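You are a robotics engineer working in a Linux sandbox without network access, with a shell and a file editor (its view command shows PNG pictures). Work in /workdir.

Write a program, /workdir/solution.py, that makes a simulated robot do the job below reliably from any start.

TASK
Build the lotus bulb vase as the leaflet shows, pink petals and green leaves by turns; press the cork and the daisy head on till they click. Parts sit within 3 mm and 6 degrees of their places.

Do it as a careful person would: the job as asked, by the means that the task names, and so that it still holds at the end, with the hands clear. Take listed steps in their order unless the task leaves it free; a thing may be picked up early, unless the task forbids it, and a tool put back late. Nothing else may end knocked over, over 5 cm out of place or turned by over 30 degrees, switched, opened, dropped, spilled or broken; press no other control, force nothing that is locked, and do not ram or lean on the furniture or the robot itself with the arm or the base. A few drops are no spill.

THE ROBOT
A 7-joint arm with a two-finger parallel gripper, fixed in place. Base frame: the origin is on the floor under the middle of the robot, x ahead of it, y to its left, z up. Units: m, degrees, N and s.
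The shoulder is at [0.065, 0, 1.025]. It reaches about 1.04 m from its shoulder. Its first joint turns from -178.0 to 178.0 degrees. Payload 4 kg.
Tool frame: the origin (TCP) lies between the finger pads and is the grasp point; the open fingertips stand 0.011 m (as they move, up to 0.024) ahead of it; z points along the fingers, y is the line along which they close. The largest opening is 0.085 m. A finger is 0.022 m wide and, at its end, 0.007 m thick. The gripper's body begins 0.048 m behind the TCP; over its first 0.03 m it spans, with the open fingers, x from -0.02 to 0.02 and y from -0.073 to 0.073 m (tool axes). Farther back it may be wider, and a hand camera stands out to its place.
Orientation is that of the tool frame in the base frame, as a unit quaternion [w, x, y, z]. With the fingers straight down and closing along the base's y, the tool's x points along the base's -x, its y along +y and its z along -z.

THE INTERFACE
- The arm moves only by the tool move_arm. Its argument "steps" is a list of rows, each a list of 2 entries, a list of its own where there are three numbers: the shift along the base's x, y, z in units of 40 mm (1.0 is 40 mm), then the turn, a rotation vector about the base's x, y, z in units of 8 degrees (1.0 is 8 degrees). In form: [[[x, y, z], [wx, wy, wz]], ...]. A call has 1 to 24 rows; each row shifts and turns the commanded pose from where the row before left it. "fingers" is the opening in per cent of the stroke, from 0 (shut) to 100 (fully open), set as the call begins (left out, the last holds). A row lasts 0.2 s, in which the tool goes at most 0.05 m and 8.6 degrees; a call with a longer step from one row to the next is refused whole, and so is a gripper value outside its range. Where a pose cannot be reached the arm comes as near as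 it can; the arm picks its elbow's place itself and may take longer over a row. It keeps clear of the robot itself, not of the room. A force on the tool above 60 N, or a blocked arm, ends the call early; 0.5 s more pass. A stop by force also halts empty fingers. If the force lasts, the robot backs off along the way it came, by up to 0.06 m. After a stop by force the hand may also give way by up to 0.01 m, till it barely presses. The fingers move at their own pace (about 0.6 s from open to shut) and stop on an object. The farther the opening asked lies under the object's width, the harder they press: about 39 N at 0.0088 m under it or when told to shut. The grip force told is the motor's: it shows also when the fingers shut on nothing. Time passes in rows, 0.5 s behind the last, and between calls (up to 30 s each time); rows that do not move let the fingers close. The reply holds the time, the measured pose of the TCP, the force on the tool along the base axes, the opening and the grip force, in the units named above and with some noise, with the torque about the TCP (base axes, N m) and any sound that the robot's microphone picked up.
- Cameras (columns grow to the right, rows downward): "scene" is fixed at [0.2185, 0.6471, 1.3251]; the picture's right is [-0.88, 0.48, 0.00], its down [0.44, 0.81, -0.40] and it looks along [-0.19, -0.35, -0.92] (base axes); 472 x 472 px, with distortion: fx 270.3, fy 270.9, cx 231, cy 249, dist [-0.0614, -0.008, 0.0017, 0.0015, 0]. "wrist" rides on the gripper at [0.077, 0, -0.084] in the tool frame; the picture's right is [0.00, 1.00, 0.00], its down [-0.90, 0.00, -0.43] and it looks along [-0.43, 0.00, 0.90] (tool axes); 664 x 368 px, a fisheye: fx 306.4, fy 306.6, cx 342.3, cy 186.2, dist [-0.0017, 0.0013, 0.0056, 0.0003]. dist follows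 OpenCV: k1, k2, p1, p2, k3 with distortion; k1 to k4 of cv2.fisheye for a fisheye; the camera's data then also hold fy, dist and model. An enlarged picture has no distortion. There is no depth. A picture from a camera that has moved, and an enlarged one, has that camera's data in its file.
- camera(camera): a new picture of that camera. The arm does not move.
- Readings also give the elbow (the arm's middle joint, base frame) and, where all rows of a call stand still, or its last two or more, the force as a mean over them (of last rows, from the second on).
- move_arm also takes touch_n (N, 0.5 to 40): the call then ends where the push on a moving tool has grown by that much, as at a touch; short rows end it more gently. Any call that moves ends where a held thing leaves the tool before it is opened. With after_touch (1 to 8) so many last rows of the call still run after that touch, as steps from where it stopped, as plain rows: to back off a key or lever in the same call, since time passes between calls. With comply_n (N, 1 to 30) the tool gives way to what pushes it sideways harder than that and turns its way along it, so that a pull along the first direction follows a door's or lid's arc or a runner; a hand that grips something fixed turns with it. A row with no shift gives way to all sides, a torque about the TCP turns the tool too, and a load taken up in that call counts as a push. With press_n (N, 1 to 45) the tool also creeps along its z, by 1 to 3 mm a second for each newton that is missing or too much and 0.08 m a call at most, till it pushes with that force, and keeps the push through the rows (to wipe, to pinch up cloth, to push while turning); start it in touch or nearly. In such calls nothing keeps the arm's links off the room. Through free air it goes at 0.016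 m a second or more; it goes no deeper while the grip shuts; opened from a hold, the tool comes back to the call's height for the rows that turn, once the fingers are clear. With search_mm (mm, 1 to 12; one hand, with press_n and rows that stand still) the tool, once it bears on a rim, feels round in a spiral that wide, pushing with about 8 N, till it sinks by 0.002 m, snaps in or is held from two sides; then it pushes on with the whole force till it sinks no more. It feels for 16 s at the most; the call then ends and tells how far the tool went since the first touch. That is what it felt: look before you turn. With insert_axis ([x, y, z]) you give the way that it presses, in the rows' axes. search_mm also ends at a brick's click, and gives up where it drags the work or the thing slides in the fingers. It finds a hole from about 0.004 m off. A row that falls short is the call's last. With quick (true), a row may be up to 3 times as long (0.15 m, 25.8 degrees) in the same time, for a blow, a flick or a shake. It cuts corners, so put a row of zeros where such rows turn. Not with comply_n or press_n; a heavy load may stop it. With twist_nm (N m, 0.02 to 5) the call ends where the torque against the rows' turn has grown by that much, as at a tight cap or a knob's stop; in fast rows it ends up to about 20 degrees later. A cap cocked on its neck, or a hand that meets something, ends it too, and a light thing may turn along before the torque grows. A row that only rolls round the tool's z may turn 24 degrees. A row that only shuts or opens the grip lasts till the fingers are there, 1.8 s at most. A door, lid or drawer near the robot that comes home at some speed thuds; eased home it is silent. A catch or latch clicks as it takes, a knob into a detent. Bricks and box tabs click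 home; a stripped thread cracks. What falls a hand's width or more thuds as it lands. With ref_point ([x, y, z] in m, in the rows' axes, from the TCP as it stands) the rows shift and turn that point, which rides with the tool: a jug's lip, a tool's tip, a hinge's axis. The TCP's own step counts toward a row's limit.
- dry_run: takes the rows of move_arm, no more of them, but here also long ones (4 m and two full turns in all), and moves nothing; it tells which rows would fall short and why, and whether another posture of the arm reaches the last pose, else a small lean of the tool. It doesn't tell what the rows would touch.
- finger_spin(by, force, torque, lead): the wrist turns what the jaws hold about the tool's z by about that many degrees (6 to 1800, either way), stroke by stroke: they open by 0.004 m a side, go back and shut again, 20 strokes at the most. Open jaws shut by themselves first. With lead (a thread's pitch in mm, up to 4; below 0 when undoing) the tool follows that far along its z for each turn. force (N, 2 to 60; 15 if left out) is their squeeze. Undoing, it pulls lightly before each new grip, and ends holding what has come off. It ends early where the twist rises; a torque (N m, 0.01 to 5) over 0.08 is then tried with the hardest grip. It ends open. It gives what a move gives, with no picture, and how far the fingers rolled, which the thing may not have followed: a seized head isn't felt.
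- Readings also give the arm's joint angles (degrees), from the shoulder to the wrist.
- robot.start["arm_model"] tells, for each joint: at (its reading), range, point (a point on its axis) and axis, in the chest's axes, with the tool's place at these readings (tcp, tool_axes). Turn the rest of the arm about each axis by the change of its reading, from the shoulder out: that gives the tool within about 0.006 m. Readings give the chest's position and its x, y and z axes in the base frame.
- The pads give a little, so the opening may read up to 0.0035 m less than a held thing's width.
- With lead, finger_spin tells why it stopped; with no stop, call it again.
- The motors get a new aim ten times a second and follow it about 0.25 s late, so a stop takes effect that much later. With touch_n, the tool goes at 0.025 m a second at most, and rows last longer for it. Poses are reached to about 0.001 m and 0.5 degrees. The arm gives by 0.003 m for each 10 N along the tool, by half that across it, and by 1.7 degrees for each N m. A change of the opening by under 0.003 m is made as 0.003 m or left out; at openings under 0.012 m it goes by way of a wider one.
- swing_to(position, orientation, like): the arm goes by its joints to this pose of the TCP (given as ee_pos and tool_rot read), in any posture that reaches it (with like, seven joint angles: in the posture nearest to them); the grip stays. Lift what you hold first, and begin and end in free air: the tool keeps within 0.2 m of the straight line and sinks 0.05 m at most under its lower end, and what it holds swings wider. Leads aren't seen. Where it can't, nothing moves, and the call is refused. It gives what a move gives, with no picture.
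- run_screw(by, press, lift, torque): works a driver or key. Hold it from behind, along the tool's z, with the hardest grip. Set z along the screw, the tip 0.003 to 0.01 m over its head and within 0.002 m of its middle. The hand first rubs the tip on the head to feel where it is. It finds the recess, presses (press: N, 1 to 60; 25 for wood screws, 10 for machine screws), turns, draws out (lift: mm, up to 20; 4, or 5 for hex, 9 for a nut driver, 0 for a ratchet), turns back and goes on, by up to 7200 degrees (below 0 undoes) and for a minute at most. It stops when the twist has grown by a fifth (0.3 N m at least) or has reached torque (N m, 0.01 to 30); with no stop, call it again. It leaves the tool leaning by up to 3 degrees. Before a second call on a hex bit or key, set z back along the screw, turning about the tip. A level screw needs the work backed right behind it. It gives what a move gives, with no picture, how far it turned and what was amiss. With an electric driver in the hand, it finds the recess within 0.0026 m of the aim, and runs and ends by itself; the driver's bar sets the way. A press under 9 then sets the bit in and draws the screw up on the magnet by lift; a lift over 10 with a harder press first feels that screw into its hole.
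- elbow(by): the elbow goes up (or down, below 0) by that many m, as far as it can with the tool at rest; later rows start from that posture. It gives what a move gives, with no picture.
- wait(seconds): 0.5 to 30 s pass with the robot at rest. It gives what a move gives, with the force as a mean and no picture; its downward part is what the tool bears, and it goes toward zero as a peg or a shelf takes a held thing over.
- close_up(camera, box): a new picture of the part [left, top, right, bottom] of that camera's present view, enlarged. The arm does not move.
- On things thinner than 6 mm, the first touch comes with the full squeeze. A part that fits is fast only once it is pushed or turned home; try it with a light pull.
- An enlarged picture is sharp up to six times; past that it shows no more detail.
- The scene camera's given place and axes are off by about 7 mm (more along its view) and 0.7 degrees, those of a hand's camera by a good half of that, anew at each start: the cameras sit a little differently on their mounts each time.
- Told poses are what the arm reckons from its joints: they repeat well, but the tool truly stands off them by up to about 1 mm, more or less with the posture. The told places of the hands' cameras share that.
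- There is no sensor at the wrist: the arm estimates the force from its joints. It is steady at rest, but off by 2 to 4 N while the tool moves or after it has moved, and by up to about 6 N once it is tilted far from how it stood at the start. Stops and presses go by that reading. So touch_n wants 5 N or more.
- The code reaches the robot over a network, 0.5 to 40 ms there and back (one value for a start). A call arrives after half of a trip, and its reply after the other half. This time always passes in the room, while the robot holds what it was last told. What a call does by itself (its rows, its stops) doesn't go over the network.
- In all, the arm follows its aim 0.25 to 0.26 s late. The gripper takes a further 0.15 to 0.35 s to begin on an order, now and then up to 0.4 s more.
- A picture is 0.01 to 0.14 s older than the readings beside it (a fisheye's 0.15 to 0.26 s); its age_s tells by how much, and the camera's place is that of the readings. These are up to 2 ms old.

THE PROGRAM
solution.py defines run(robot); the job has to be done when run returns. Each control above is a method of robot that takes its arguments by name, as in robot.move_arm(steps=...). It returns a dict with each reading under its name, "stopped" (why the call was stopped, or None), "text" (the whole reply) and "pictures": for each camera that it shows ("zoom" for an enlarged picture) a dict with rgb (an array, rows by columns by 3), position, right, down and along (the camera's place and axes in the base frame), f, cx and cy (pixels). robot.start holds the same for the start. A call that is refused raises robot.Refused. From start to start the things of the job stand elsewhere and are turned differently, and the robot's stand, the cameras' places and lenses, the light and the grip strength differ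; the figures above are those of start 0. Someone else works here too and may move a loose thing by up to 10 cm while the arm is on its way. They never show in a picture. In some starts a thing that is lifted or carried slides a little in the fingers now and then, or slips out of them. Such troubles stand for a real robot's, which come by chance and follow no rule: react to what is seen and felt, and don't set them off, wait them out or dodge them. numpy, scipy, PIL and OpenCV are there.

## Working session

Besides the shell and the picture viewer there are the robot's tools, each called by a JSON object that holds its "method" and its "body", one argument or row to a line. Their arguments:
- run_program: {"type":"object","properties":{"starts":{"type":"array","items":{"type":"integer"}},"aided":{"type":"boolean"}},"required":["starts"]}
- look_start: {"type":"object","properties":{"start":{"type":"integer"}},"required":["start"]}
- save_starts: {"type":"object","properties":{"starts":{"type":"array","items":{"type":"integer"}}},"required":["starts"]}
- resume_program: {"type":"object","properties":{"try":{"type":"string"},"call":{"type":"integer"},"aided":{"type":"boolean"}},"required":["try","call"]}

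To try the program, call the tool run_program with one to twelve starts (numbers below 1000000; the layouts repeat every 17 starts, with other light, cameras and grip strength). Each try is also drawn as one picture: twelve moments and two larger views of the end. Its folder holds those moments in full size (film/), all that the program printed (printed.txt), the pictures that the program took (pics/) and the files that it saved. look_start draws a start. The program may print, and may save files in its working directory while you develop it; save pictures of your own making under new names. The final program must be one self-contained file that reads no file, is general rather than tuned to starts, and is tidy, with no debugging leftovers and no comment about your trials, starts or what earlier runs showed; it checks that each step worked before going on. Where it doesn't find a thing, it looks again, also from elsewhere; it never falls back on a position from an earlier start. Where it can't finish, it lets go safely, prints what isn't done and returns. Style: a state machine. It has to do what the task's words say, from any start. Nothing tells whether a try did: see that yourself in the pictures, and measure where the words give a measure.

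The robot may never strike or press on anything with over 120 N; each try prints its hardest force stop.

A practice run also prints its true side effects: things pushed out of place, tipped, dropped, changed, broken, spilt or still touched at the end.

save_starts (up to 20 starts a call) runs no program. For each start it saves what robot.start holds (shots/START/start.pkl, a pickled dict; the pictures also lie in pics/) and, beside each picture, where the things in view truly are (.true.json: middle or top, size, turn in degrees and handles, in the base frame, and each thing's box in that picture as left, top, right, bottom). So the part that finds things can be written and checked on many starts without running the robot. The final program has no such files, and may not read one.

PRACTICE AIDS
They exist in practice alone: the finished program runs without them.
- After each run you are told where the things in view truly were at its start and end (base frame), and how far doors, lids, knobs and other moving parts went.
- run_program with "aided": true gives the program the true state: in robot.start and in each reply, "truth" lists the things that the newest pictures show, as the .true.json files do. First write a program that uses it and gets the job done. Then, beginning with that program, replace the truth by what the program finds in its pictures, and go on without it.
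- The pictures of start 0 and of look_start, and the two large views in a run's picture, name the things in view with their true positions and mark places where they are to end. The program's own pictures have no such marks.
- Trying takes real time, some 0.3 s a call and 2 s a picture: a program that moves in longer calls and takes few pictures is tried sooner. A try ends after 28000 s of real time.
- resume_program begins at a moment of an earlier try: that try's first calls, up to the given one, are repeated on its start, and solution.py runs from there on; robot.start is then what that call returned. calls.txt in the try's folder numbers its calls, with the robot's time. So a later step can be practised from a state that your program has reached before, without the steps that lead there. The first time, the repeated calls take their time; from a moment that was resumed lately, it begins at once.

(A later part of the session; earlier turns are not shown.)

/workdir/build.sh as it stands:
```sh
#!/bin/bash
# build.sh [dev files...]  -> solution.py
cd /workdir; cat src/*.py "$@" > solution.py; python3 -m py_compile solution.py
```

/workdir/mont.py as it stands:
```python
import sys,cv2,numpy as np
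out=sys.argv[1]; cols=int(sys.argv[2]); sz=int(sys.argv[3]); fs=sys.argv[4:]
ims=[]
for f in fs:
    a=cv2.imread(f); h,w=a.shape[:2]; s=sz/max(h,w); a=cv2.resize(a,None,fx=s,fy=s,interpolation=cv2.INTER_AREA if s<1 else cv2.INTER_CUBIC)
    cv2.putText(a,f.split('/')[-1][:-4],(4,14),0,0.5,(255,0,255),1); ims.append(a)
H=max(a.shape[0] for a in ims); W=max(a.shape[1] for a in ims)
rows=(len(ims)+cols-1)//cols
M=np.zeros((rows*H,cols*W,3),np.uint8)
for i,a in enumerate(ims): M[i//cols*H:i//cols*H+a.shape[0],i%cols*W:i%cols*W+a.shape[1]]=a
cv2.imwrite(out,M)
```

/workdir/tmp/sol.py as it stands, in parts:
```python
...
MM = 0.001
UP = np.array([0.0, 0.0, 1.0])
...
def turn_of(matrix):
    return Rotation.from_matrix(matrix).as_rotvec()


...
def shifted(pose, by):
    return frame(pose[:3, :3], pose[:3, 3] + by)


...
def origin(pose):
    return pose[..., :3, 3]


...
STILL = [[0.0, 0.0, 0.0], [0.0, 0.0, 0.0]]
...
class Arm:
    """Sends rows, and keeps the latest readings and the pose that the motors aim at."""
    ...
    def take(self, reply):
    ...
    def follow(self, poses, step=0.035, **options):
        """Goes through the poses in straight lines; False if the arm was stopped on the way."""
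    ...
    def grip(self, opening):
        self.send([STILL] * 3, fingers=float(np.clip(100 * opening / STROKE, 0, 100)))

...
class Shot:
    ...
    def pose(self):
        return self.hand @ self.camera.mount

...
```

```bash
cd /workdir; cut -c1-250 runs/017_start5/log.txt
```

```text
SURVEY  #0 cpu 0
   disc 0.77 [ 0.25 -0.91 -1.66] mm [-0.   0.   0.1] deg shot 2
   disc 1.00 [-0.67 -0.76 -1.37] mm [0.3 0.3 0.1] deg shot 5
   disc 1.00 [1.12 0.01 2.11] mm [ 0.3 -0.1 -0.4] deg shot 6
   disc 1.00 [-0.63 -0.72  1.21] mm [-0.3 -0.1 -0.2] deg shot 7
   disc 1.00 [-0.62  0.43 -0.39] mm [-0.2 -0.1  0. ] deg shot 8
   disc 1.00 [ 0.1  -0.34 -1.71] mm [ 0.3  0.2 -0. ] deg shot 9
   missing []
CHOOSE  #46 cpu 31
APPROACH large ring #46 cpu 31
   plan w55 cost 0.00 lean 0->0 roll 7->4 final True [ 0.   0.  16.6]
     #47 3 {'fingers': 80.70588235294116} z1021.9 F [0.3, 0.4, 0.6] w69.2 0.0 | None | mean force: [0.18, 0.45, 0.52] joints allow a turn about the tool's z of: [190.0, -190.0]
   confirm large ring True [523.8 121.3 779. ] tilt 0.6 moved [ 0.4 -0.3  0.2] shot 16
GRASP large ring #50 cpu 31
     #52 5 {'touch_n': 7} z798.2 F [0.0, 1.5, 1.6] w69.2 0.1 | None | joints allow a turn about the tool's z of: [240.0, -220.0]
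     #54 2 {'touch_n': 7} z796.1 F [0.5, 1.1, 1.3] w69.2 0.0 | None | joints allow a turn about the tool's z of: [240.0, -220.0]
     #55 3 {'fingers': 53.64705882352941} z796.2 F [1.1, 1.3, 1.5] w53.6 46.4 | None | mean force: [0.95, 1.32, 1.59] joints allow a turn about the tool's z of: [240.0, -220.0]
CARRY large ring #56 cpu 31
   measure large ring 0.69 [0.74 0.12 0.47] mm [-0.2 -0.6 -0.2] deg shot 17
   disc 1.00 [ 0.01  0.   -0.11] mm [0. 0. 0.] deg shot 18
INSERT large ring #60 cpu 31
     #70 6 {'touch_n': 6} z801.2 F [-1.2, 0.1, 4.8] w53.6 46.1 | None | joints allow a turn about the tool's z of: [220.0, -210.0]
RELEASE large ring #70 cpu 31
   short 1.00
     #71 3 {'fingers': 80.70588235294116} z799.5 F [0.0, 1.1, 1.3] w69.2 0.0 | None | mean force: [-0.29, 0.94, 2.13] joints allow a turn about the tool's z of: [220.0, -210.0]
CHECK large ring #73 cpu 31
   disc 1.00 [-0.15 -0.01  0.18] mm [ 0. -0.  0.] deg shot 19
   measure large ring 0.86 [-0.45  0.27  0.57] mm [ 0.  -0.2 -0.6] deg shot 20
   off [0.09 0.19 1.4 ] mm [ 0.  -0.1 -0.3] deg
CHOOSE large ring #76 cpu 31
APPROACH bulb #76 cpu 31
   plan w26 cost 0.00 lean 1->0 roll 5->4 final True [  0.    0.  115.7]
     #77 3 {'fingers': 47.05882352941176} z844.6 F [-0.2, 0.7, 0.0] w40.4 0.1 | None | mean force: [-0.01, 0.59, -0.18] joints allow a turn about the tool's z of: [220.0, -210.0]
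   confirm bulb True [602.3 190.8 825.1] tilt 0.1 moved [ 0.  -0.3  0.1] shot 21
GRASP bulb #80 cpu 32
     #82 5 {'touch_n': 7} z888.6 F [0.5, 1.2, 0.3] w40.4 0.0 | None | joints allow a turn about the tool's z of: [210.0, -200.0]
     #86 3 {'touch_n': 7} z885.5 F [0.0, -0.2, 0.9] w40.4 0.1 | None | joints allow a turn about the tool's z of: [210.0, -200.0]
     #87 3 {'fingers': 20.0} z885.7 F [0.8, -0.1, -0.4] w25.2 46.5 | None | mean force: [0.71, -0.16, -0.16] joints allow a turn about the tool's z of: [210.0, -200.0]
CARRY bulb #88 cpu 32
   measure bulb 0.77 [-1.13  0.47 -0.16] mm [ 0.3  0.5 -0. ] deg shot 22
   disc 1.00 [ 0.41 -0.13 -0.21] mm [ 0.  0. -0.] deg shot 23
INSERT bulb #92 cpu 33
     #94 7 {'touch_n': 6} z893.4 F [0.7, 0.5, 3.0] w25.2 45.9 | None | joints allow a turn about the tool's z of: [210.0, -210.0]
RELEASE bulb #94 cpu 33
   short 0.05
     #95 3 {'fingers': 47.05882352941176} z892.5 F [0.8, 0.7, 0.8] w40.0 0.0 | None | mean force: [0.81, 0.61, 1.5] joints allow a turn about the tool's z of: [210.0, -210.0]
CHECK bulb #97 cpu 33
   disc 1.00 [-0.18  0.35  0.24] mm [-0.  0.  0.] deg shot 24
   measure bulb 0.83 [0.16 0.17 0.4 ] mm [-0.2 -0.  -0. ] deg shot 25
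   off [ 0.51 -0.11  0.2 ] mm [-0.  -0.1 -0.1] deg
CHOOSE bulb #100 cpu 33
APPROACH small ring #100 cpu 33
   plan w43 cost 0.00 lean 0->0 roll 33->1 final True [ 0.   0.  17.8]
     #101 3 {'fingers': 67.05882352941177} z937.0 F [0.2, 0.9, -0.3] w56.8 0.0 | None | mean force: [0.0, 1.07, -0.34] joints allow a turn about the tool's z of: [210.0, -200.0]
   confirm small ring True [572.4  71.1 778. ] tilt 0.2 moved [ 0.1 -0.2 -0. ] shot 26
GRASP small ring #104 cpu 33
     #106 5 {'touch_n': 7} z799.0 F [0.5, 0.3, 1.3] w56.8 0.1 | None | joints allow a turn about the tool's z of: [260.0, -190.0]
     #110 2 {'touch_n': 7} z794.9 F [0.3, 0.4, 1.1] w56.8 0.0 | None | joints allow a turn about the tool's z of: [260.0, -190.0]
     #111 3 {'fingers': 40.0} z796.3 F [0.6, 0.5, 0.9] w43.6 39.6 | None | mean force: [0.46, 0.45, 0.57] joints allow a turn about the tool's z of: [260.0, -190.0]
CARRY small ring #112 cpu 33
   measure small ring 0.79 [0.82 0.35 0.12] mm [ 0.  -0.1 -0.1] deg shot 27
   disc 1.00 [-0.14 -0.43 -0.22] mm [ 0. -0. -0.] deg shot 28
   measure bulb 0.77 [-0.18 -0.04  0.02] mm [-0.1  0.2  0. ] deg shot 29
INSERT small ring #117 cpu 34
     #119 19 {'touch_n': 6} z875.4 F [0.0, 0.8, 5.1] w43.6 39.6 | None | joints allow a turn about the tool's z of: [210.0, -210.0]
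RELEASE small ring #119 cpu 34
   short 2.59
     #120 3 {'fingers': 67.05882352941177} z873.0 F [0.4, 0.5, 1.1] w57.6 0.1 | None | mean force: [0.07, 0.32, 2.59] joints allow a turn about the tool's z of: [210.0, -210.0]
CHECK small ring #122 cpu 34
   disc 1.00 [ 0.05  0.43 -0.09] mm [0. 0. 0.] deg shot 30
   measure bulb 0.81 [-0.05 -0.04  0.12] mm [-0.   0.1  0. ] deg shot 31
   measure small ring 0.68 [0.06 0.28 0.23] mm [-0.4 -0.2 -0.1] deg shot 32
   off [0.73 0.34 2.79] mm [ 0.  -0.4  0.1] deg
CHOOSE small ring #126 cpu 34
APPROACH cork #126 cpu 34
   plan w27 cost 0.17 lean 0->0 roll 4->1 final True [ 0.   0.  36.6]
     #127 3 {'fingers': 48.235294117647065} z917.3 F [0.9, 0.9, -0.2] w41.6 0.0 | None | mean force: [0.91, 1.05, -0.3] joints allow a turn about the tool's z of: [210.0, -210.0]
   confirm cork True [584.5 -13.  778.9] tilt 0.1 moved [-0.  -0.1 -0. ] shot 33
GRASP cork #130 cpu 35
     #132 5 {'touch_n': 7} z808.3 F [0.9, 1.8, -0.1] w41.6 0.0 | None | joints allow a turn about the tool's z of: [230.0, -210.0]
     #133 3 {'touch_n': 7} z804.5 F [0.7, 1.7, 0.2] w41.6 0.0 | None | joints allow a turn about the tool's z of: [230.0, -220.0]
     #134 3 {'fingers': 21.17647058823529} z804.4 F [0.6, 1.6, 0.2] w25.2 45.4 | None | mean force: [0.6, 1.68, 0.21] joints allow a turn about the tool's z of: [230.0, -220.0]
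CARRY cork #135 cpu 35
   measure cork 0.89 [ 0.24 -0.1   2.5 ] mm [-0.1 -0.3  0. ] deg shot 34
   disc 1.00 [ 0.32 -0.27  0.21] mm [-0. -0. -0.] deg shot 35
   measure bulb 0.83 [-0.01  0.03  0.11] mm [-0.  0. -0.] deg shot 36
INSERT cork #140 cpu 36
     #142 7 {'touch_n': 6} z913.3 F [0.1, -0.1, 4.0] w24.8 45.4 | None | joints allow a turn about the tool's z of: [210.0, -210.0]
PRESS cork #142 cpu 36
   short 0.85
     #143 8 {'press_n': 15} z913.3 F [-2.1, -1.5, 14.5] w24.8 45.5 | None | mean force: [-1.78, -0.99, 13.54] joints allow a turn about the tool's z of: [210.0, -210.0]
     #144 8 {'press_n': 25} z912.7 F [-2.6, -1.8, 24.8] w24.8 45.3 | None | mean force: [-2.82, -2.07, 23.24] joints allow a turn about the tool's z of: [210.0, -210.0]
     #145 8 {'press_n': 35} z911.3 F [-3.7, -1.9, 34.0] w24.8 45.4 | None | mean force: [-3.42, -2.08, 32.97] joints allow a turn about the tool's z of: [210.0, -210.0]
     #146 8 {'press_n': 45} z910.6 F [-4.5, -0.7, 45.9] w24.8 45.1 | None | mean force: [-4.25, -1.48, 43.05] joints allow a turn about the tool's z of: [210.0, -210.0]
     #147 4 {'press_n': 3} z910.7 F [0.4, 1.7, 5.3] w24.8 44.6 | None | mean force: [-0.72, 0.73, 16.45] joints allow a turn about the tool's z of: [210.0, -210.0]
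RELEASE cork #147 cpu 36
   short -1.75
     #148 3 {'fingers': 48.235294117647065} z910.2 F [-0.8, 0.6, -0.5] w40.8 0.1 | None | mean force: [-0.59, 0.59, -0.17] joints allow a turn about the tool's z of: [210.0, -210.0]
CHECK cork #150 cpu 36
   disc 0.99 [-0.22 -0.14 -0.06] mm [ 0. -0.  0.] deg shot 37
   measure bulb 0.53 [-0.4   0.16 -0.12] mm [-0.  -0.1  0. ] deg shot 38
   measure cork 0.49 [-0.09 -0.14  0.3 ] mm [ 0.  -0.5 -0. ] deg shot 39
   off [ 1.89  0.08 -1.27] mm [ 0.3 -1.   0.2] deg
CHOOSE cork #154 cpu 36
APPROACH petal #154 cpu 36
   plan w18 cost 0.00 lean 1->20 roll 70->90 final True [ 0.   0.  68.1]
     #155 3 {'fingers': 37.64705882352941} z951.6 F [-1.2, 0.7, -0.7] w32.0 0.1 | None | mean force: [-1.68, 0.69, -0.9] joints allow a turn about the tool's z of: [210.0, -200.0]
   confirm petal True [295.  502.3 811.4] tilt 1.1 moved [ 0.4 -0.5 -0. ] shot 40
GRASP petal #158 cpu 37
     #160 5 {'touch_n': 7} z838.8 F [0.0, 1.5, 1.4] w32.0 0.1 | None | joints allow a turn about the tool's z of: [290.0, -130.0]
     #161 2 {'touch_n': 7} z836.1 F [0.1, 1.3, 1.1] w32.0 0.0 | None | joints allow a turn about the tool's z of: [290.0, -130.0]
     #162 3 {'fingers': 10.588235294117649} z836.3 F [-0.2, 1.1, 0.7] w18.0 32.7 | None | mean force: [-0.16, 1.0, 0.81] joints allow a turn about the tool's z of: [290.0, -130.0]
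CARRY petal #163 cpu 37
   measure petal 0.92 [ 0.6   1.14 -0.78] mm [ 0.7 -0.6 -3.4] deg shot 41
   disc 1.00 [0.17 0.26 0.23] mm [ 0. -0. -0.] deg shot 42
INSERT petal #167 cpu 37
     #170 10 {'touch_n': 6} z842.7 F [-0.9, 1.7, 1.1] w18.0 33.0 | stopped in row 6: the force on the tool changed by as much as was asked; the commanded pose now lies on the row's line, as far along as the tool got | joints allow a turn about the to
RELEASE petal #170 cpu 37
   short 11.87
     #171 3 {'fingers': 37.64705882352941} z842.7 F [-0.6, 1.8, 0.9] w32.0 0.1 | None | mean force: [-0.66, 1.8, 0.91] joints allow a turn about the tool's z of: [290.0, -160.0]
CHECK petal #173 cpu 37
   disc 0.98 [ 0.02 -0.09 -0.22] mm [-0.  0. -0.] deg shot 43
   measure petal 0.84 [-0.17  0.16  0.48] mm [ 1.  -0.1  0. ] deg shot 44
   off [ 0.23  0.46 12.52] mm [ 1.3 -0.  -0.1] deg
CHOOSE petal #176 cpu 38
APPROACH petal #176 cpu 38
   plan w18 cost 0.00 lean 3->20 roll 77->97 final True [ 0.   0.  68.1]
     #177 3 {'fingers': 37.64705882352941} z885.1 F [-0.3, 1.4, -1.4] w32.0 0.0 | None | mean force: [0.02, 1.26, -1.22] joints allow a turn about the tool's z of: [290.0, -160.0]
   confirm petal True [322.4 377.4 811.4] tilt 0.7 moved [-1.8  1.4  0. ] shot 45
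APPROACH petal #180 cpu 38
   plan w18 cost 0.00 lean 1->20 roll 94->97 final True [ 0.   0.  68.1]
     #181 3 {'fingers': 37.64705882352941} z880.9 F [-0.6, 0.6, 0.3] w32.0 0.2 | None | mean force: [-0.62, 0.44, 0.32] joints allow a turn about the tool's z of: [310.0, -150.0]
   confirm petal True [322.8 377.5 811.4] tilt 1.2 moved [ 0.3  0.1 -0. ] shot 46
APPROACH petal #185 cpu 39
   plan w18 cost 0.00 lean 1->20 roll 82->97 final True [ 0.   0.  68.1]
     #186 3 {'fingers': 37.64705882352941} z880.6 F [0.1, 1.4, 0.3] w32.0 0.0 | None | mean force: [0.12, 1.39, 0.21] joints allow a turn about the tool's z of: [320.0, -140.0]
   confirm petal True [322.9 377.1 811.4] tilt 1.1 moved [ 0.1 -0.4 -0. ] shot 47
APPROACH petal #189 cpu 40
   plan w18 cost 0.00 lean 1->20 roll 92->97 final True [ 0.   0.  68.1]
     #190 3 {'fingers': 37.64705882352941} z881.0 F [1.0, 1.2, 0.2] w32.0 0.1 | None | mean force: [0.98, 1.2, 0.16] joints allow a turn about the tool's z of: [310.0, -150.0]
   confirm petal True [322.9 377.5 811.4] tilt 0.5 moved [-0.   0.3 -0. ] shot 48
GRASP petal #193 cpu 40
     #195 5 {'touch_n': 7} z838.6 F [0.1, 1.3, 0.8] w32.0 0.1 | None | joints allow a turn about the tool's z of: [320.0, -140.0]
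     #196 2 {'touch_n': 7} z836.2 F [0.4, 1.0, 1.0] w32.0 0.2 | None | joints allow a turn about the tool's z of: [320.0, -140.0]
     #197 3 {'fingers': 10.588235294117649} z836.1 F [-0.1, 1.4, 0.1] w18.0 31.9 | None | mean force: [-0.08, 1.36, 0.41] joints allow a turn about the tool's z of: [320.0, -140.0]
CARRY petal #198 cpu 40
   measure petal 0.75 [ 0.89  0.92 -0.55] mm [ 1.2 -0.9 -0.8] deg shot 49
   disc 1.00 [-0.15  0.22  0.01] mm [0.  0.1 0.1] deg shot 50
INSERT petal #202 cpu 40
     #212 10 {'touch_n': 6} z844.9 F [-1.0, 1.1, 1.4] w18.0 31.8 | stopped in row 5: the force on the tool changed by as much as was asked; the commanded pose now lies on the row's line, as far along as the tool got | joints allow a turn about the to
     #213 2 {'press_n': 10, 'search_mm': 3} z829.9 F [-1.9, 1.8, 2.8] w18.0 32.9 | stopped in row 2: it sank and bears again, or is held from two sides; the commanded pose is now the measured one | mean force: [-3.53, -0.05, 8.1] joints allow a turn 
RELEASE petal #213 cpu 40
   short -1.47
     #214 3 {'fingers': 37.64705882352941} z829.9 F [-1.4, 1.9, 2.2] w32.0 0.1 | None | mean force: [-1.27, 1.66, 2.37] joints allow a turn about the tool's z of: [360.0, -100.0]
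CHECK petal #216 cpu 40
   disc 0.98 [ 0.02 -0.1  -0.25] mm [-0.   0.  -0.1] deg shot 51
   measure petal 0.67 [-0.55  0.64  0.43] mm [-1.9 -1.  -0.7] deg shot 52
   off [-0.12 -0.57 -0.82] mm [-2.4 -0.6 -0.1] deg
CHOOSE petal #219 cpu 41
APPROACH petal #219 cpu 41
   plan w18 cost 0.05 lean 10->10 roll 95->39 final True [-0.  -3.1 67.9]
     #220 3 {'fingers': 37.64705882352941} z871.6 F [0.2, 0.0, 0.2] w32.0 0.1 | None | mean force: [0.04, -0.07, 0.09] joints allow a turn about the tool's z of: [360.0, -100.0]
   confirm petal True [374.  439.1 811.4] tilt 2.2 moved [ 0.1 -0.4 -0. ] shot 53
GRASP petal #223 cpu 41
     #225 5 {'touch_n': 7} z837.9 F [-0.4, -0.5, 0.6] w32.0 0.0 | None | joints allow a turn about the tool's z of: [300.0, -130.0]
     #227 2 {'touch_n': 7} z836.1 F [-1.1, 0.0, 0.1] w32.0 0.0 | None | joints allow a turn about the tool's z of: [300.0, -130.0]
     #228 3 {'fingers': 10.588235294117649} z836.1 F [-0.9, 0.2, -0.1] w18.0 32.0 | None | mean force: [-0.88, 0.12, -0.03] joints allow a turn about the tool's z of: [300.0, -130.0]
CARRY petal #229 cpu 41
     #230 13 {} z883.3 F [-2.0, 1.4, 1.2] w4.4 0.0 | stopped in row 7: the held thing left the tool; the commanded pose is now the measured one | joints allow a turn about the tool's z of: [270.0, -140.0] stopped in row 7: the held thing left the too
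RECOVER petal #230 cpu 41 the hand did not get where it should (stopped in row 7: the held thing left the tool; the commanded pose is now the measured one)
```

View /workdir/runs/017_start5/film.png

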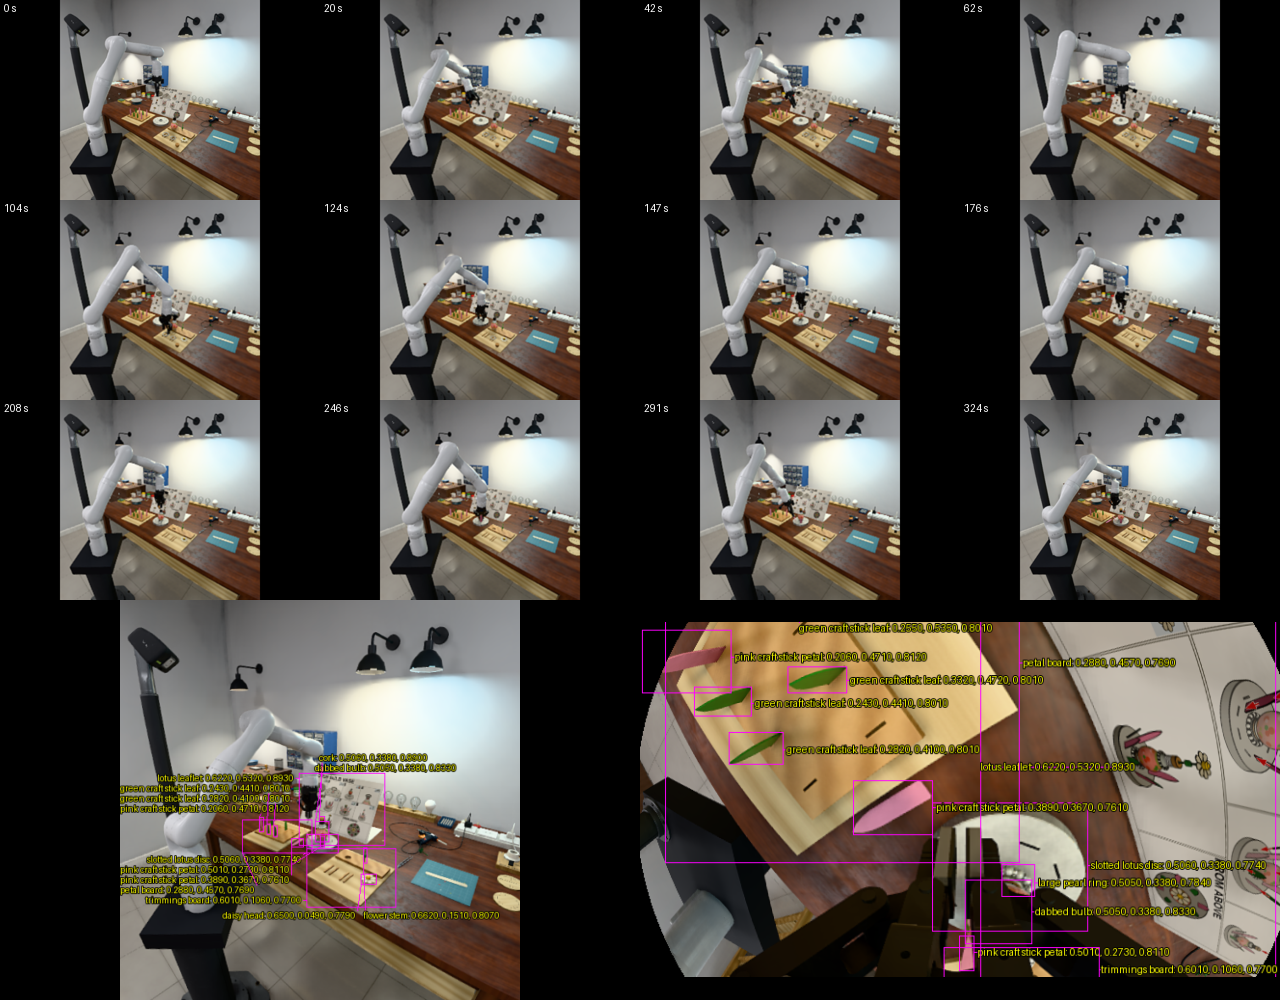

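```bash
cd /workdir/runs/017_start5; python3 ../../mont.py ../../tmp/m.png 4 400 o017* o022* o027* o032* o033* o034* o036* o038* o039* o041* o044* o052*; grep -n -i "sound\|click\|thud" printed.txt calls.txt | head; sed -n 140,150p calls.txt
```

```text
140 208.4 s close_up
141 210.1 s move_arm
142 212.0 s move_arm
143 214.2 s move_arm
144 216.3 s move_arm
145 218.4 s move_arm
146 220.6 s move_arm
147 221.9 s move_arm
148 223.7 s move_arm
149 224.8 s move_arm
150 225.9 s move_arm
```

View /workdir/tmp/m.png

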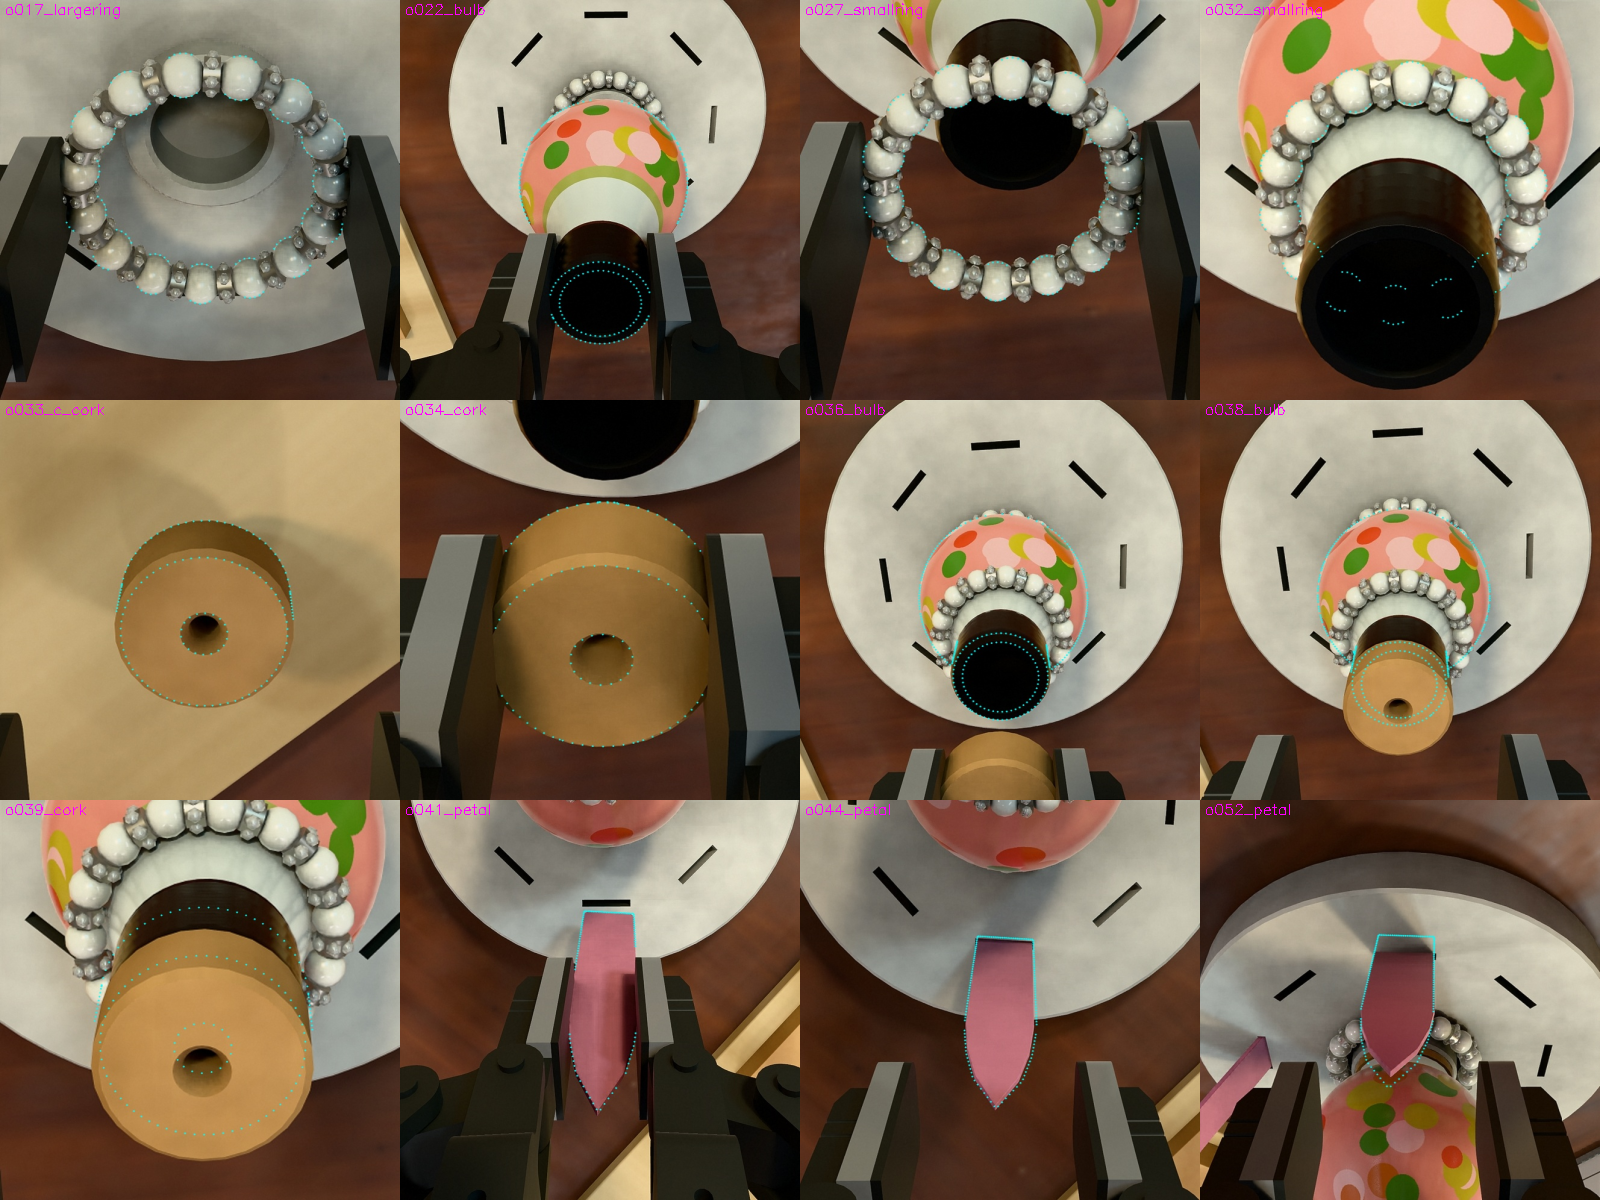

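```bash
cd /workdir; cat > solution.py <<'E'
def run(robot):
    r = robot.start
    print([k for k in r])
    def show(r): print(repr(r['text'][:900]), '\n')
    r = robot.move_arm(steps=[[[0,0,-.05],[0,0,0]]]*7, touch_n=6); show(r)
    for f in (15, 30, 45):
        r = robot.move_arm(steps=[[[0,0,0],[0,0,0]]]*12, press_n=f); show(r)
    print([k for k in r])
E
```

```text
(no output)
```

{"method": "resume_program", "body": {
  "try": "017_start5",
  "call": 141,
  "aided": true
}}

```text
start 5: the program ran to its end; ended at 221 s after 4 calls; force stops 0; side effects: lotus vase is still touched; lotus cork is still touched; picture: runs/018_start5/film.png
truly, at the start (base frame, m): slotted lotus disc middle [0.506, 0.338, 0.774], turned -49.0 degrees; pink craft stick petal middle [0.206, 0.471, 0.812], turned 51.0 degrees; green craft stick leaf middle [0.282, 0.41, 0.801], turned 51.0 degrees; pink craft stick petal middle [0.295, 0.502, 0.812], turned 51.0 degrees; green craft stick leaf middle [0.243, 0.441, 0.801], turned 51.0 degrees; pink craft stick petal middle [0.323, 0.377, 0.812], turned 51.0 degrees; green craft stick leaf middle [0.255, 0.535, 0.801], turned 51.0 degrees; pink craft stick petal middle [0.373, 0.44, 0.812], turned 51.0 degrees; green craft stick leaf middle [0.332, 0.472, 0.801], turned 51.0 degrees; large pearl ring middle [0.524, 0.121, 0.779], turned -46.0 degrees; dabbed bulb middle [0.602, 0.191, 0.825], turned -46.0 degrees; small pearl ring middle [0.572, 0.071, 0.778], turned -46.0 degrees; flower stem middle [0.662, 0.151, 0.807], turned -46.0 degrees; cork middle [0.584, -0.013, 0.779], turned -67.0 degrees; daisy head middle [0.65, 0.049, 0.779], turned -46.0 degrees; lotus leaflet middle [0.622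, 0.532, 0.893], turned -41.0 degrees
truly, at the end (base frame, m): slotted lotus disc middle [0.506, 0.338, 0.774], turned -49.0 degrees; pink craft stick petal middle [0.206, 0.471, 0.812], turned 51.0 degrees; green craft stick leaf middle [0.282, 0.41, 0.801], turned 51.0 degrees; pink craft stick petal middle [0.295, 0.502, 0.812], turned 51.0 degrees; green craft stick leaf middle [0.243, 0.441, 0.801], turned 51.0 degrees; pink craft stick petal middle [0.323, 0.377, 0.812], turned 51.0 degrees; green craft stick leaf middle [0.255, 0.535, 0.801], turned 51.0 degrees; pink craft stick petal middle [0.373, 0.44, 0.812], turned 51.0 degrees; green craft stick leaf middle [0.332, 0.472, 0.801], turned 51.0 degrees; large pearl ring middle [0.505, 0.338, 0.784], turned -27.0 degrees; dabbed bulb middle [0.508, 0.34, 0.834], turned -31.0 degrees; small pearl ring middle [0.51, 0.341, 0.858], turned -52.0 degrees; flower stem middle [0.662, 0.151, 0.807], turned -46.0 degrees; cork middle [0.511, 0.342, 0.891], turned -30.0 degrees; daisy head middle [0.65, 0.049, 0.779], turned -46.0 degrees; lotus leaflet middle [0.622, 0.532, 0.893], turned -41.0 degrees
['stopped', 'text', 'time', 'ee_pos', 'tool_rot', 'ft_force', 'torque', 'grip_width', 'grasp_force', 'joint angles', 'elbow', "joints allow a turn about the tool's z of", 'chest position', 'chest axes', 'truth', 'pictures', 'arm_model']
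"time: 212.0\nee_pos: [0.5064, 0.3388, 0.9132]\ntool_rot: [0.002, 0.946, 0.323, 0.0]\nft_force: [-0.2, 0.3, 3.4]\ntorque: [-0.05, 0.03, 0.1]\ngrip_width: 0.0248\ngrasp_force: 45.1\njoint angles: [41.6, 40.2, 8.2, 73.1, -5.5, 67.2, 4.5]\nelbow: [0.2669, 0.177, 1.3461]\njoints allow a turn about the tool's z of: [210.0, -210.0]\nchest position: [-0.0002, -0.0, 1.0247]\nchest axes: [[1.0, 0.0, 0.0001], [0.0, 1.0, 0.0], [-0.0001, 0.0, 1.0]]" 

"time: 214.9\nee_pos: [0.5072, 0.3393, 0.9132]\ntool_rot: [0.002, 0.946, 0.323, -0.001]\nft_force: [-1.9, -1.0, 15.3]\nmean force: [-1.81, -0.75, 14.03]\ntorque: [-0.05, 0.01, 0.0]\ngrip_width: 0.0248\ngrasp_force: 45.3\njoint angles: [41.5, 40.5, 8.1, 72.6, -5.5, 67.5, 4.5]\nelbow: [0.2691, 0.1772, 1.3441]\njoints allow a turn about the tool's z of: [210.0, -210.0]\nchest position: [-0.0004, -0.0002, 1.0247]\nchest axes: [[1.0, 0.0, 0.0003], [0.0, 1.0, 0.0002], [-0.0003, -0.0002, 1.0]]" 

"time: 217.9\nee_pos: [0.5091, 0.3409, 0.9115]\ntool_rot: [-0.001, 0.946, 0.323, 0.005]\nft_force: [-2.1, -0.7, 29.2]\nmean force: [-2.39, -0.99, 28.0]\ntorque: [-0.14, 0.11, 0.04]\ngrip_width: 0.0248\ngrasp_force: 45.4\njoint angles: [41.4, 40.3, 7.9, 73.2, -5.5, 66.3, 4.6]\nelbow: [0.2681, 0.1759, 1.3451]\njoints allow a turn about the tool's z of: [210.0, -210.0]\nchest position: [-0.0006, -0.0003, 1.0247]\nchest axes: [[1.0, 0.0, 0.0006], [0.0, 1.0, 0.0004], [-0.0006, -0.0004, 1.0]]" 

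"time: 220.8\nee_pos: [0.5115, 0.3426, 0.9102]\ntool_rot: [-0.001, 0.946, 0.324, 0.012]\nft_force: [-3.4, -1.2, 44.4]\nmean force: [-3.53, -0.88, 42.68]\ntorque: [-0.26, 0.01, 0.03]\ngrip_width: 0.0252\ngrasp_force: 46.2\njoint angles: [41.4, 40.4, 7.9, 73.5, -5.4, 65.3, 4.5]\nelbow: [0.2681, 0.1767, 1.3452]\njoints allow a turn about the tool's z of: [210.0, -210.0]\nchest position: [-0.0009, -0.0005, 1.0249]\nchest axes: [[1.0, 0.0, 0.0008], [0.0, 1.0, 0.0006], [-0.0008, -0.0006, 1.0]]" 

['stopped', 'text', 'time', 'ee_pos', 'tool_rot', 'ft_force', 'mean force', 'torque', 'grip_width', 'grasp_force', 'joint angles', 'elbow', "joints allow a turn about the tool's z of", 'chest position', 'chest axes', 'truth', 'pictures']
```

```bash
cd /workdir; cat > dev/t_press.py <<'E'
def run(robot):
    np.set_printoptions(precision=2, suppress=True)
    arm = Arm(robot); P0 = arm.pose
    for k in range(32):
        miss = (origin(P0) - origin(arm.pose)) * [1, 1, 0]; rot = np.degrees(turn_of(P0[:3, :3] @ arm.pose[:3, :3].T))
        step = 0.8 * miss - UP * (3 * MM if k < 4 else 1.0 * MM)
        r = robot.move_arm(steps=[[(step / .04).tolist(), (0.6 * rot / 8).tolist()], STILL, STILL]); arm.take(r)
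        c = [t for t in r['truth'] if t['name'] == 'cork']
        print(k, (origin(arm.pose) - origin(P0)) * 1000, rot.round(1), r.get('mean force'), c and (c[0]['centre'], c[0]['tilt']), r['stopped'], [(a, r[a]) for a in r if 'sound' in a or 'hear' in a], [l for l in r['text'].split('\n') if 'click' in l])
        if arm.force[2] > 53 or r['stopped']: break
    print(c)
E
./build.sh dev/t_press.py
```

```text
(no output)
```

{"method": "resume_program", "body": {
  "try": "017_start5",
  "call": 141,
  "aided": true
}}

```text
start 5: the program ran to its end; ended at 246 s after 32 calls; force stops 0; side effects: lotus vase is still touched; lotus cork is still touched; picture: runs/019_start5/film.png
truly, at the start (base frame, m): slotted lotus disc middle [0.506, 0.338, 0.774], turned -49.0 degrees; pink craft stick petal middle [0.206, 0.471, 0.812], turned 51.0 degrees; green craft stick leaf middle [0.282, 0.41, 0.801], turned 51.0 degrees; pink craft stick petal middle [0.295, 0.502, 0.812], turned 51.0 degrees; green craft stick leaf middle [0.243, 0.441, 0.801], turned 51.0 degrees; pink craft stick petal middle [0.323, 0.377, 0.812], turned 51.0 degrees; green craft stick leaf middle [0.255, 0.535, 0.801], turned 51.0 degrees; pink craft stick petal middle [0.373, 0.44, 0.812], turned 51.0 degrees; green craft stick leaf middle [0.332, 0.472, 0.801], turned 51.0 degrees; large pearl ring middle [0.524, 0.121, 0.779], turned -46.0 degrees; dabbed bulb middle [0.602, 0.191, 0.825], turned -46.0 degrees; small pearl ring middle [0.572, 0.071, 0.778], turned -46.0 degrees; flower stem middle [0.662, 0.151, 0.807], turned -46.0 degrees; cork middle [0.584, -0.013, 0.779], turned -67.0 degrees; daisy head middle [0.65, 0.049, 0.779], turned -46.0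 degrees; lotus leaflet middle [0.622, 0.532, 0.893], turned -41.0 degrees
truly, at the end (base frame, m): slotted lotus disc middle [0.506, 0.338, 0.774], turned -49.0 degrees; pink craft stick petal middle [0.206, 0.471, 0.812], turned 51.0 degrees; green craft stick leaf middle [0.282, 0.41, 0.801], turned 51.0 degrees; pink craft stick petal middle [0.295, 0.502, 0.812], turned 51.0 degrees; green craft stick leaf middle [0.243, 0.441, 0.801], turned 51.0 degrees; pink craft stick petal middle [0.323, 0.377, 0.812], turned 51.0 degrees; green craft stick leaf middle [0.255, 0.535, 0.801], turned 51.0 degrees; pink craft stick petal middle [0.373, 0.44, 0.812], turned 51.0 degrees; green craft stick leaf middle [0.332, 0.472, 0.801], turned 51.0 degrees; large pearl ring middle [0.505, 0.338, 0.784], turned -27.0 degrees; dabbed bulb middle [0.506, 0.339, 0.833], turned -30.0 degrees; small pearl ring middle [0.507, 0.339, 0.858], turned -55.0 degrees; flower stem middle [0.662, 0.151, 0.807], turned -46.0 degrees; cork middle [0.507, 0.339, 0.89], turned -30.0 degrees; daisy head middle [0.65, 0.049, 0.779], turned -46.0 degrees; lotus leaflet middle [0.622, 0.532, 0.893], turned -41.0 degrees
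26] ([0.507, 0.339, 0.89], 0) None [] []
8 [  0.3   0.9 -11.6] [-0.1 -0.4  0. ] [-2.04, 0.16, 8.71] ([0.507, 0.339, 0.89], 0) None [] []
9 [ -0.2   0.2 -11.6] [ 0.1 -0.1  0.1] [-2.14, 0.64, 10.03] ([0.506, 0.339, 0.89], 0) None [] []
10 [ -0.1   0.3 -11.6] [0.1 0.  0.1] [-2.5, 0.58, 11.8] ([0.507, 0.339, 0.89], 0) None [] []
11 [  0.2   0.2 -11.6] [0. 0. 0.] [-2.94, 1.05, 12.98] ([0.507, 0.339, 0.89], 0) None [] []
12 [ -0.1   0.2 -11.6] [0. 0. 0.] [-2.49, 0.78, 14.55] ([0.507, 0.339, 0.89], 0) None [] []
13 [ -0.1   0.2 -11.7] [-0.   0.1 -0. ] [-2.49, 0.61, 16.07] ([0.507, 0.339, 0.89], 0) None [] []
14 [  0.2   0.5 -11.7] [-0.1  0.2 -0. ] [-3.51, 0.49, 17.28] ([0.507, 0.339, 0.89], 0) None [] []
15 [ -0.2   0.3 -11.8] [-0.   0.1 -0. ] [-3.27, 1.15, 18.77] ([0.507, 0.339, 0.89], 0) None [] []
16 [ -0.1   0.2 -11.8] [-0.2  0.2 -0. ] [-3.08, 1.25, 19.93] ([0.507, 0.339, 0.89], 0) None [] []
17 [ -0.1   0.2 -11.8] [-0.1  0.1 -0.1] [-3.41, 1.03, 21.51] ([0.507, 0.339, 0.89], 0) None [] []
18 [  1.1   0.3 -11.9] [-0.2  0.2 -0.1] [-4.32, 0.95, 22.87] ([0.508, 0.339, 0.89], 0) None [] []
19 [  0.2   0.2 -12.1] [-0.3  0.1 -0. ] [-3.15, 1.69, 22.63] ([0.507, 0.339, 0.89], 0) None [] []
20 [  0.2   0.2 -12.2] [-0.1  0.2 -0.1] [-2.83, 1.4, 24.93] ([0.507, 0.339, 0.89], 0) None [] []
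21 [  0.2   0.2 -12.6] [-0.  -0.  -0.2] [-3.02, 1.19, 25.64] ([0.507, 0.339, 0.89], 0) None [] []
22 [  0.2   0.2 -12.8] [ 0.1 -0.1 -0.1] [-2.93, 1.49, 26.33] ([0.507, 0.339, 0.89], 0) None [] []
23 [  0.4   0.3 -13.2] [-0.2  0.2  0.3] [-3.29, 1.13, 27.38] ([0.507, 0.339, 0.89], 0) None [] []
24 [  0.1   0.1 -13.2] [-0.1 -0.   0.3] [-1.65, 2.08, 27.67] ([0.507, 0.339, 0.89], 0) None [] []
25 [  0.1   0.1 -13.3] [-0.1  0.1  0.1] [-1.72, 1.99, 28.99] ([0.507, 0.339, 0.89], 0) None [] []
26 [  0.2   0.2 -13.7] [-0.2 -0.1 -0.4] [-1.78, 1.58, 30.19] ([0.507, 0.339, 0.89], 0) None [] []
27 [  0.2   0.2 -13.8] [-0.   0.1 -0.2] [-2.0, 1.17, 31.9] ([0.507, 0.339, 0.89], 0) None [] []
28 [  0.3   0.5 -13.9] [-0.1  0.1 -0.2] [-2.41, 1.08, 33.06] ([0.507, 0.339, 0.89], 1) None [] []
29 [  0.3   0.3 -14. ] [0.2 0.1 0.3] [-2.38, 1.88, 34.45] ([0.507, 0.339, 0.89], 0) None [] []
30 [  0.3   0.2 -14.1] [0.1 0.1 0.1] [-2.39, 1.85, 34.65] ([0.507, 0.339, 0.89], 0) None [] []
31 [  0.2   0.2 -14.2] [-0.1  0.1 -0.1] [-1.59, 1.7, 35.81] ([0.507, 0.339, 0.89], 0) None [] []
[{'name': 'cork', 'centre': [0.507, 0.339, 0.89], 'size': [0.027, 0.027, 0.022], 'yaw': -30.0, 'tilt': 0, 'foot_top_z': [0.879, 0.901]}]
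```

```bash
cd /workdir; cat > dev/t_press.py <<'E'
def run(robot):
    np.set_printoptions(precision=2, suppress=True)
    arm = Arm(robot); P0 = arm.pose; total = np.zeros(3); out = []
    def tell(r): return [(t['name'][:6], t['foot_top_z'], t['tilt']) for t in r['truth'] if t['name'] in ('cork', 'dabbed bulb')]
    for k in range(32):
        miss = (origin(P0) - origin(arm.pose)) * [1, 1, 0]; rot = np.degrees(turn_of(P0[:3, :3] @ arm.pose[:3, :3].T))
        step = 0.8 * miss - UP * (3 * MM if k < 4 else 2.5 * MM); total += step
        r = robot.move_arm(steps=[[(step / .04).tolist(), (0.6 * rot / 8).tolist()], STILL, STILL]); arm.take(r)
        out.append('%.1f:%.0f' % ((origin(arm.pose) - origin(P0))[2] * 1000, r['mean force'][2] if 'mean force' in r else -1))
        if len(r) != 17 or 'click' in r['text']: out.append(str([(a, r[a]) for a in r if a not in ('text', 'truth', 'pictures', 'ee_pos', 'tool_rot', 'torque', 'joint angles', 'elbow', 'chest position', 'chest axes')]) if k == 0 or 'click' in r['text'] else '')
        if arm.force[2] > 52 or r['stopped']: break
    print(' '.join(out), total * 1000, tell(r))
    back = origin(arm.pose) - origin(P0) - total
    r = robot.move_arm(steps=[[(back / 8 / .04).tolist(), [0, 0, 0]]] * 8 + [STILL] * 2); print(r['ee_pos'], r['ft_force'], tell(r))
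    r = robot.move_arm(steps=[[[0, 0, .05], [0, 0, 0]]] * 3 + [STILL] * 2); print(r['ee_pos'], r['ft_force'], tell(r))
E
./build.sh dev/t_press.py; ls runs/00*/*leaf* runs/010*/* | grep -i leaf | head
```

```text
runs/009_start1/leaf0.pkl
runs/009_start1/leaf0.png
```

{"method": "resume_program", "body": {
  "try": "017_start5",
  "call": 141,
  "aided": true
}}

```text
start 5: the program ran to its end; ended at 238 s after 23 calls; force stops 0; side effects: lotus cork is still touched; picture: runs/020_start5/film.png
truly, at the start (base frame, m): slotted lotus disc middle [0.506, 0.338, 0.774], turned -49.0 degrees; pink craft stick petal middle [0.206, 0.471, 0.812], turned 51.0 degrees; green craft stick leaf middle [0.282, 0.41, 0.801], turned 51.0 degrees; pink craft stick petal middle [0.295, 0.502, 0.812], turned 51.0 degrees; green craft stick leaf middle [0.243, 0.441, 0.801], turned 51.0 degrees; pink craft stick petal middle [0.323, 0.377, 0.812], turned 51.0 degrees; green craft stick leaf middle [0.255, 0.535, 0.801], turned 51.0 degrees; pink craft stick petal middle [0.373, 0.44, 0.812], turned 51.0 degrees; green craft stick leaf middle [0.332, 0.472, 0.801], turned 51.0 degrees; large pearl ring middle [0.524, 0.121, 0.779], turned -46.0 degrees; dabbed bulb middle [0.602, 0.191, 0.825], turned -46.0 degrees; small pearl ring middle [0.572, 0.071, 0.778], turned -46.0 degrees; flower stem middle [0.662, 0.151, 0.807], turned -46.0 degrees; cork middle [0.584, -0.013, 0.779], turned -67.0 degrees; daisy head middle [0.65, 0.049, 0.779], turned -46.0 degrees; lotus leaflet middle [0.622, 0.532, 0.893], turned -41.0 degrees
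truly, at the end (base frame, m): slotted lotus disc middle [0.506, 0.338, 0.774], turned -49.0 degrees; pink craft stick petal middle [0.206, 0.471, 0.812], turned 51.0 degrees; green craft stick leaf middle [0.282, 0.41, 0.801], turned 51.0 degrees; pink craft stick petal middle [0.295, 0.502, 0.812], turned 51.0 degrees; green craft stick leaf middle [0.243, 0.441, 0.801], turned 51.0 degrees; pink craft stick petal middle [0.323, 0.377, 0.812], turned 51.0 degrees; green craft stick leaf middle [0.255, 0.535, 0.801], turned 51.0 degrees; pink craft stick petal middle [0.373, 0.44, 0.812], turned 51.0 degrees; green craft stick leaf middle [0.332, 0.472, 0.801], turned 51.0 degrees; large pearl ring middle [0.505, 0.338, 0.784], turned -27.0 degrees; dabbed bulb middle [0.506, 0.338, 0.838], turned -33.0 degrees; small pearl ring middle [0.506, 0.338, 0.863], turned -53.0 degrees; flower stem middle [0.662, 0.151, 0.807], turned -46.0 degrees; cork middle [0.507, 0.338, 0.897], turned -30.0 degrees; daisy head middle [0.65, 0.049, 0.779], turned -46.0 degrees; lotus leaflet middle [0.622, 0.532, 0.893], turned -41.0 degrees
-3.2:2 -5.1:2 -8.2:1 -11.4:1 -11.2:4 -11.4:8 -11.5:11 -11.5:15 -11.5:18 -11.7:22 -12.2:25 -13.0:27 -13.8:30 -13.9:34 -14.2:36 -14.3:39 -15.0:42 -15.1:45 -15.2:49 -15.2:52 -15.3:56 [ -5.52  -6.08 -54.5 ] [('dabbed', [0.778, 0.888], 0), ('cork', [0.879, 0.901], 0)]
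[0.5079, 0.3394, 0.91] [-0.9, 1.8, 1.4] [('dabbed', [0.778, 0.889], 1), ('cork', [0.879, 0.902], 2)]
[0.5079, 0.3393, 0.916] [-0.4, 1.9, -1.1] [('dabbed', [0.783, 0.894], 1), ('cork', [0.885, 0.909], 3)]
```

```bash
cd /workdir; cat > dev/t_press.py <<'E'
def run(robot):
    np.set_printoptions(precision=2, suppress=True)
    arm = Arm(robot); arm.grip(0); arm.follow([shifted(arm.pose, UP * (.901 + .0243 + .003 - arm.pose[2, 3]))], step=.01); P0 = arm.pose; total = np.zeros(3); out = []
    def tell(r): return [(t['name'][:6], t['foot_top_z'], t['tilt']) for t in r['truth'] if t['name'] in ('cork', 'dabbed bulb')]
    for k in range(32):
        miss = (origin(P0) - origin(arm.pose)) * [1, 1, 0]; rot = np.degrees(turn_of(P0[:3, :3] @ arm.pose[:3, :3].T))
        step = 0.8 * miss - UP * 2 * MM; total += step
        r = robot.move_arm(steps=[[(step / .04).tolist(), (0.6 * rot / 8).tolist()], STILL, STILL]); arm.take(r)
        out.append('%.1f:%.0f' % ((origin(arm.pose) - origin(P0))[2] * 1000, r['mean force'][2] if 'mean force' in r else -1))
        if 'click' in r['text']: out.append(repr(r['text']) + str(list(r)))
        if arm.force[2] > 52 or r['stopped']: break
    print(' '.join(out), total * 1000, tell(r))
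    back = origin(arm.pose) - origin(P0) - total
    r = robot.move_arm(steps=[[(back / 8 / .04).tolist(), [0, 0, 0]]] * 8 + [STILL] * 2); print(r['ee_pos'], r['ft_force'], tell(r))
    r = robot.move_arm(steps=[[[0, 0, .05], [0, 0, 0]]] * 3 + [STILL] * 2); print(r['ee_pos'], r['ft_force'], tell(r))
E
./build.sh dev/t_press.py
```

```text
(no output)
```

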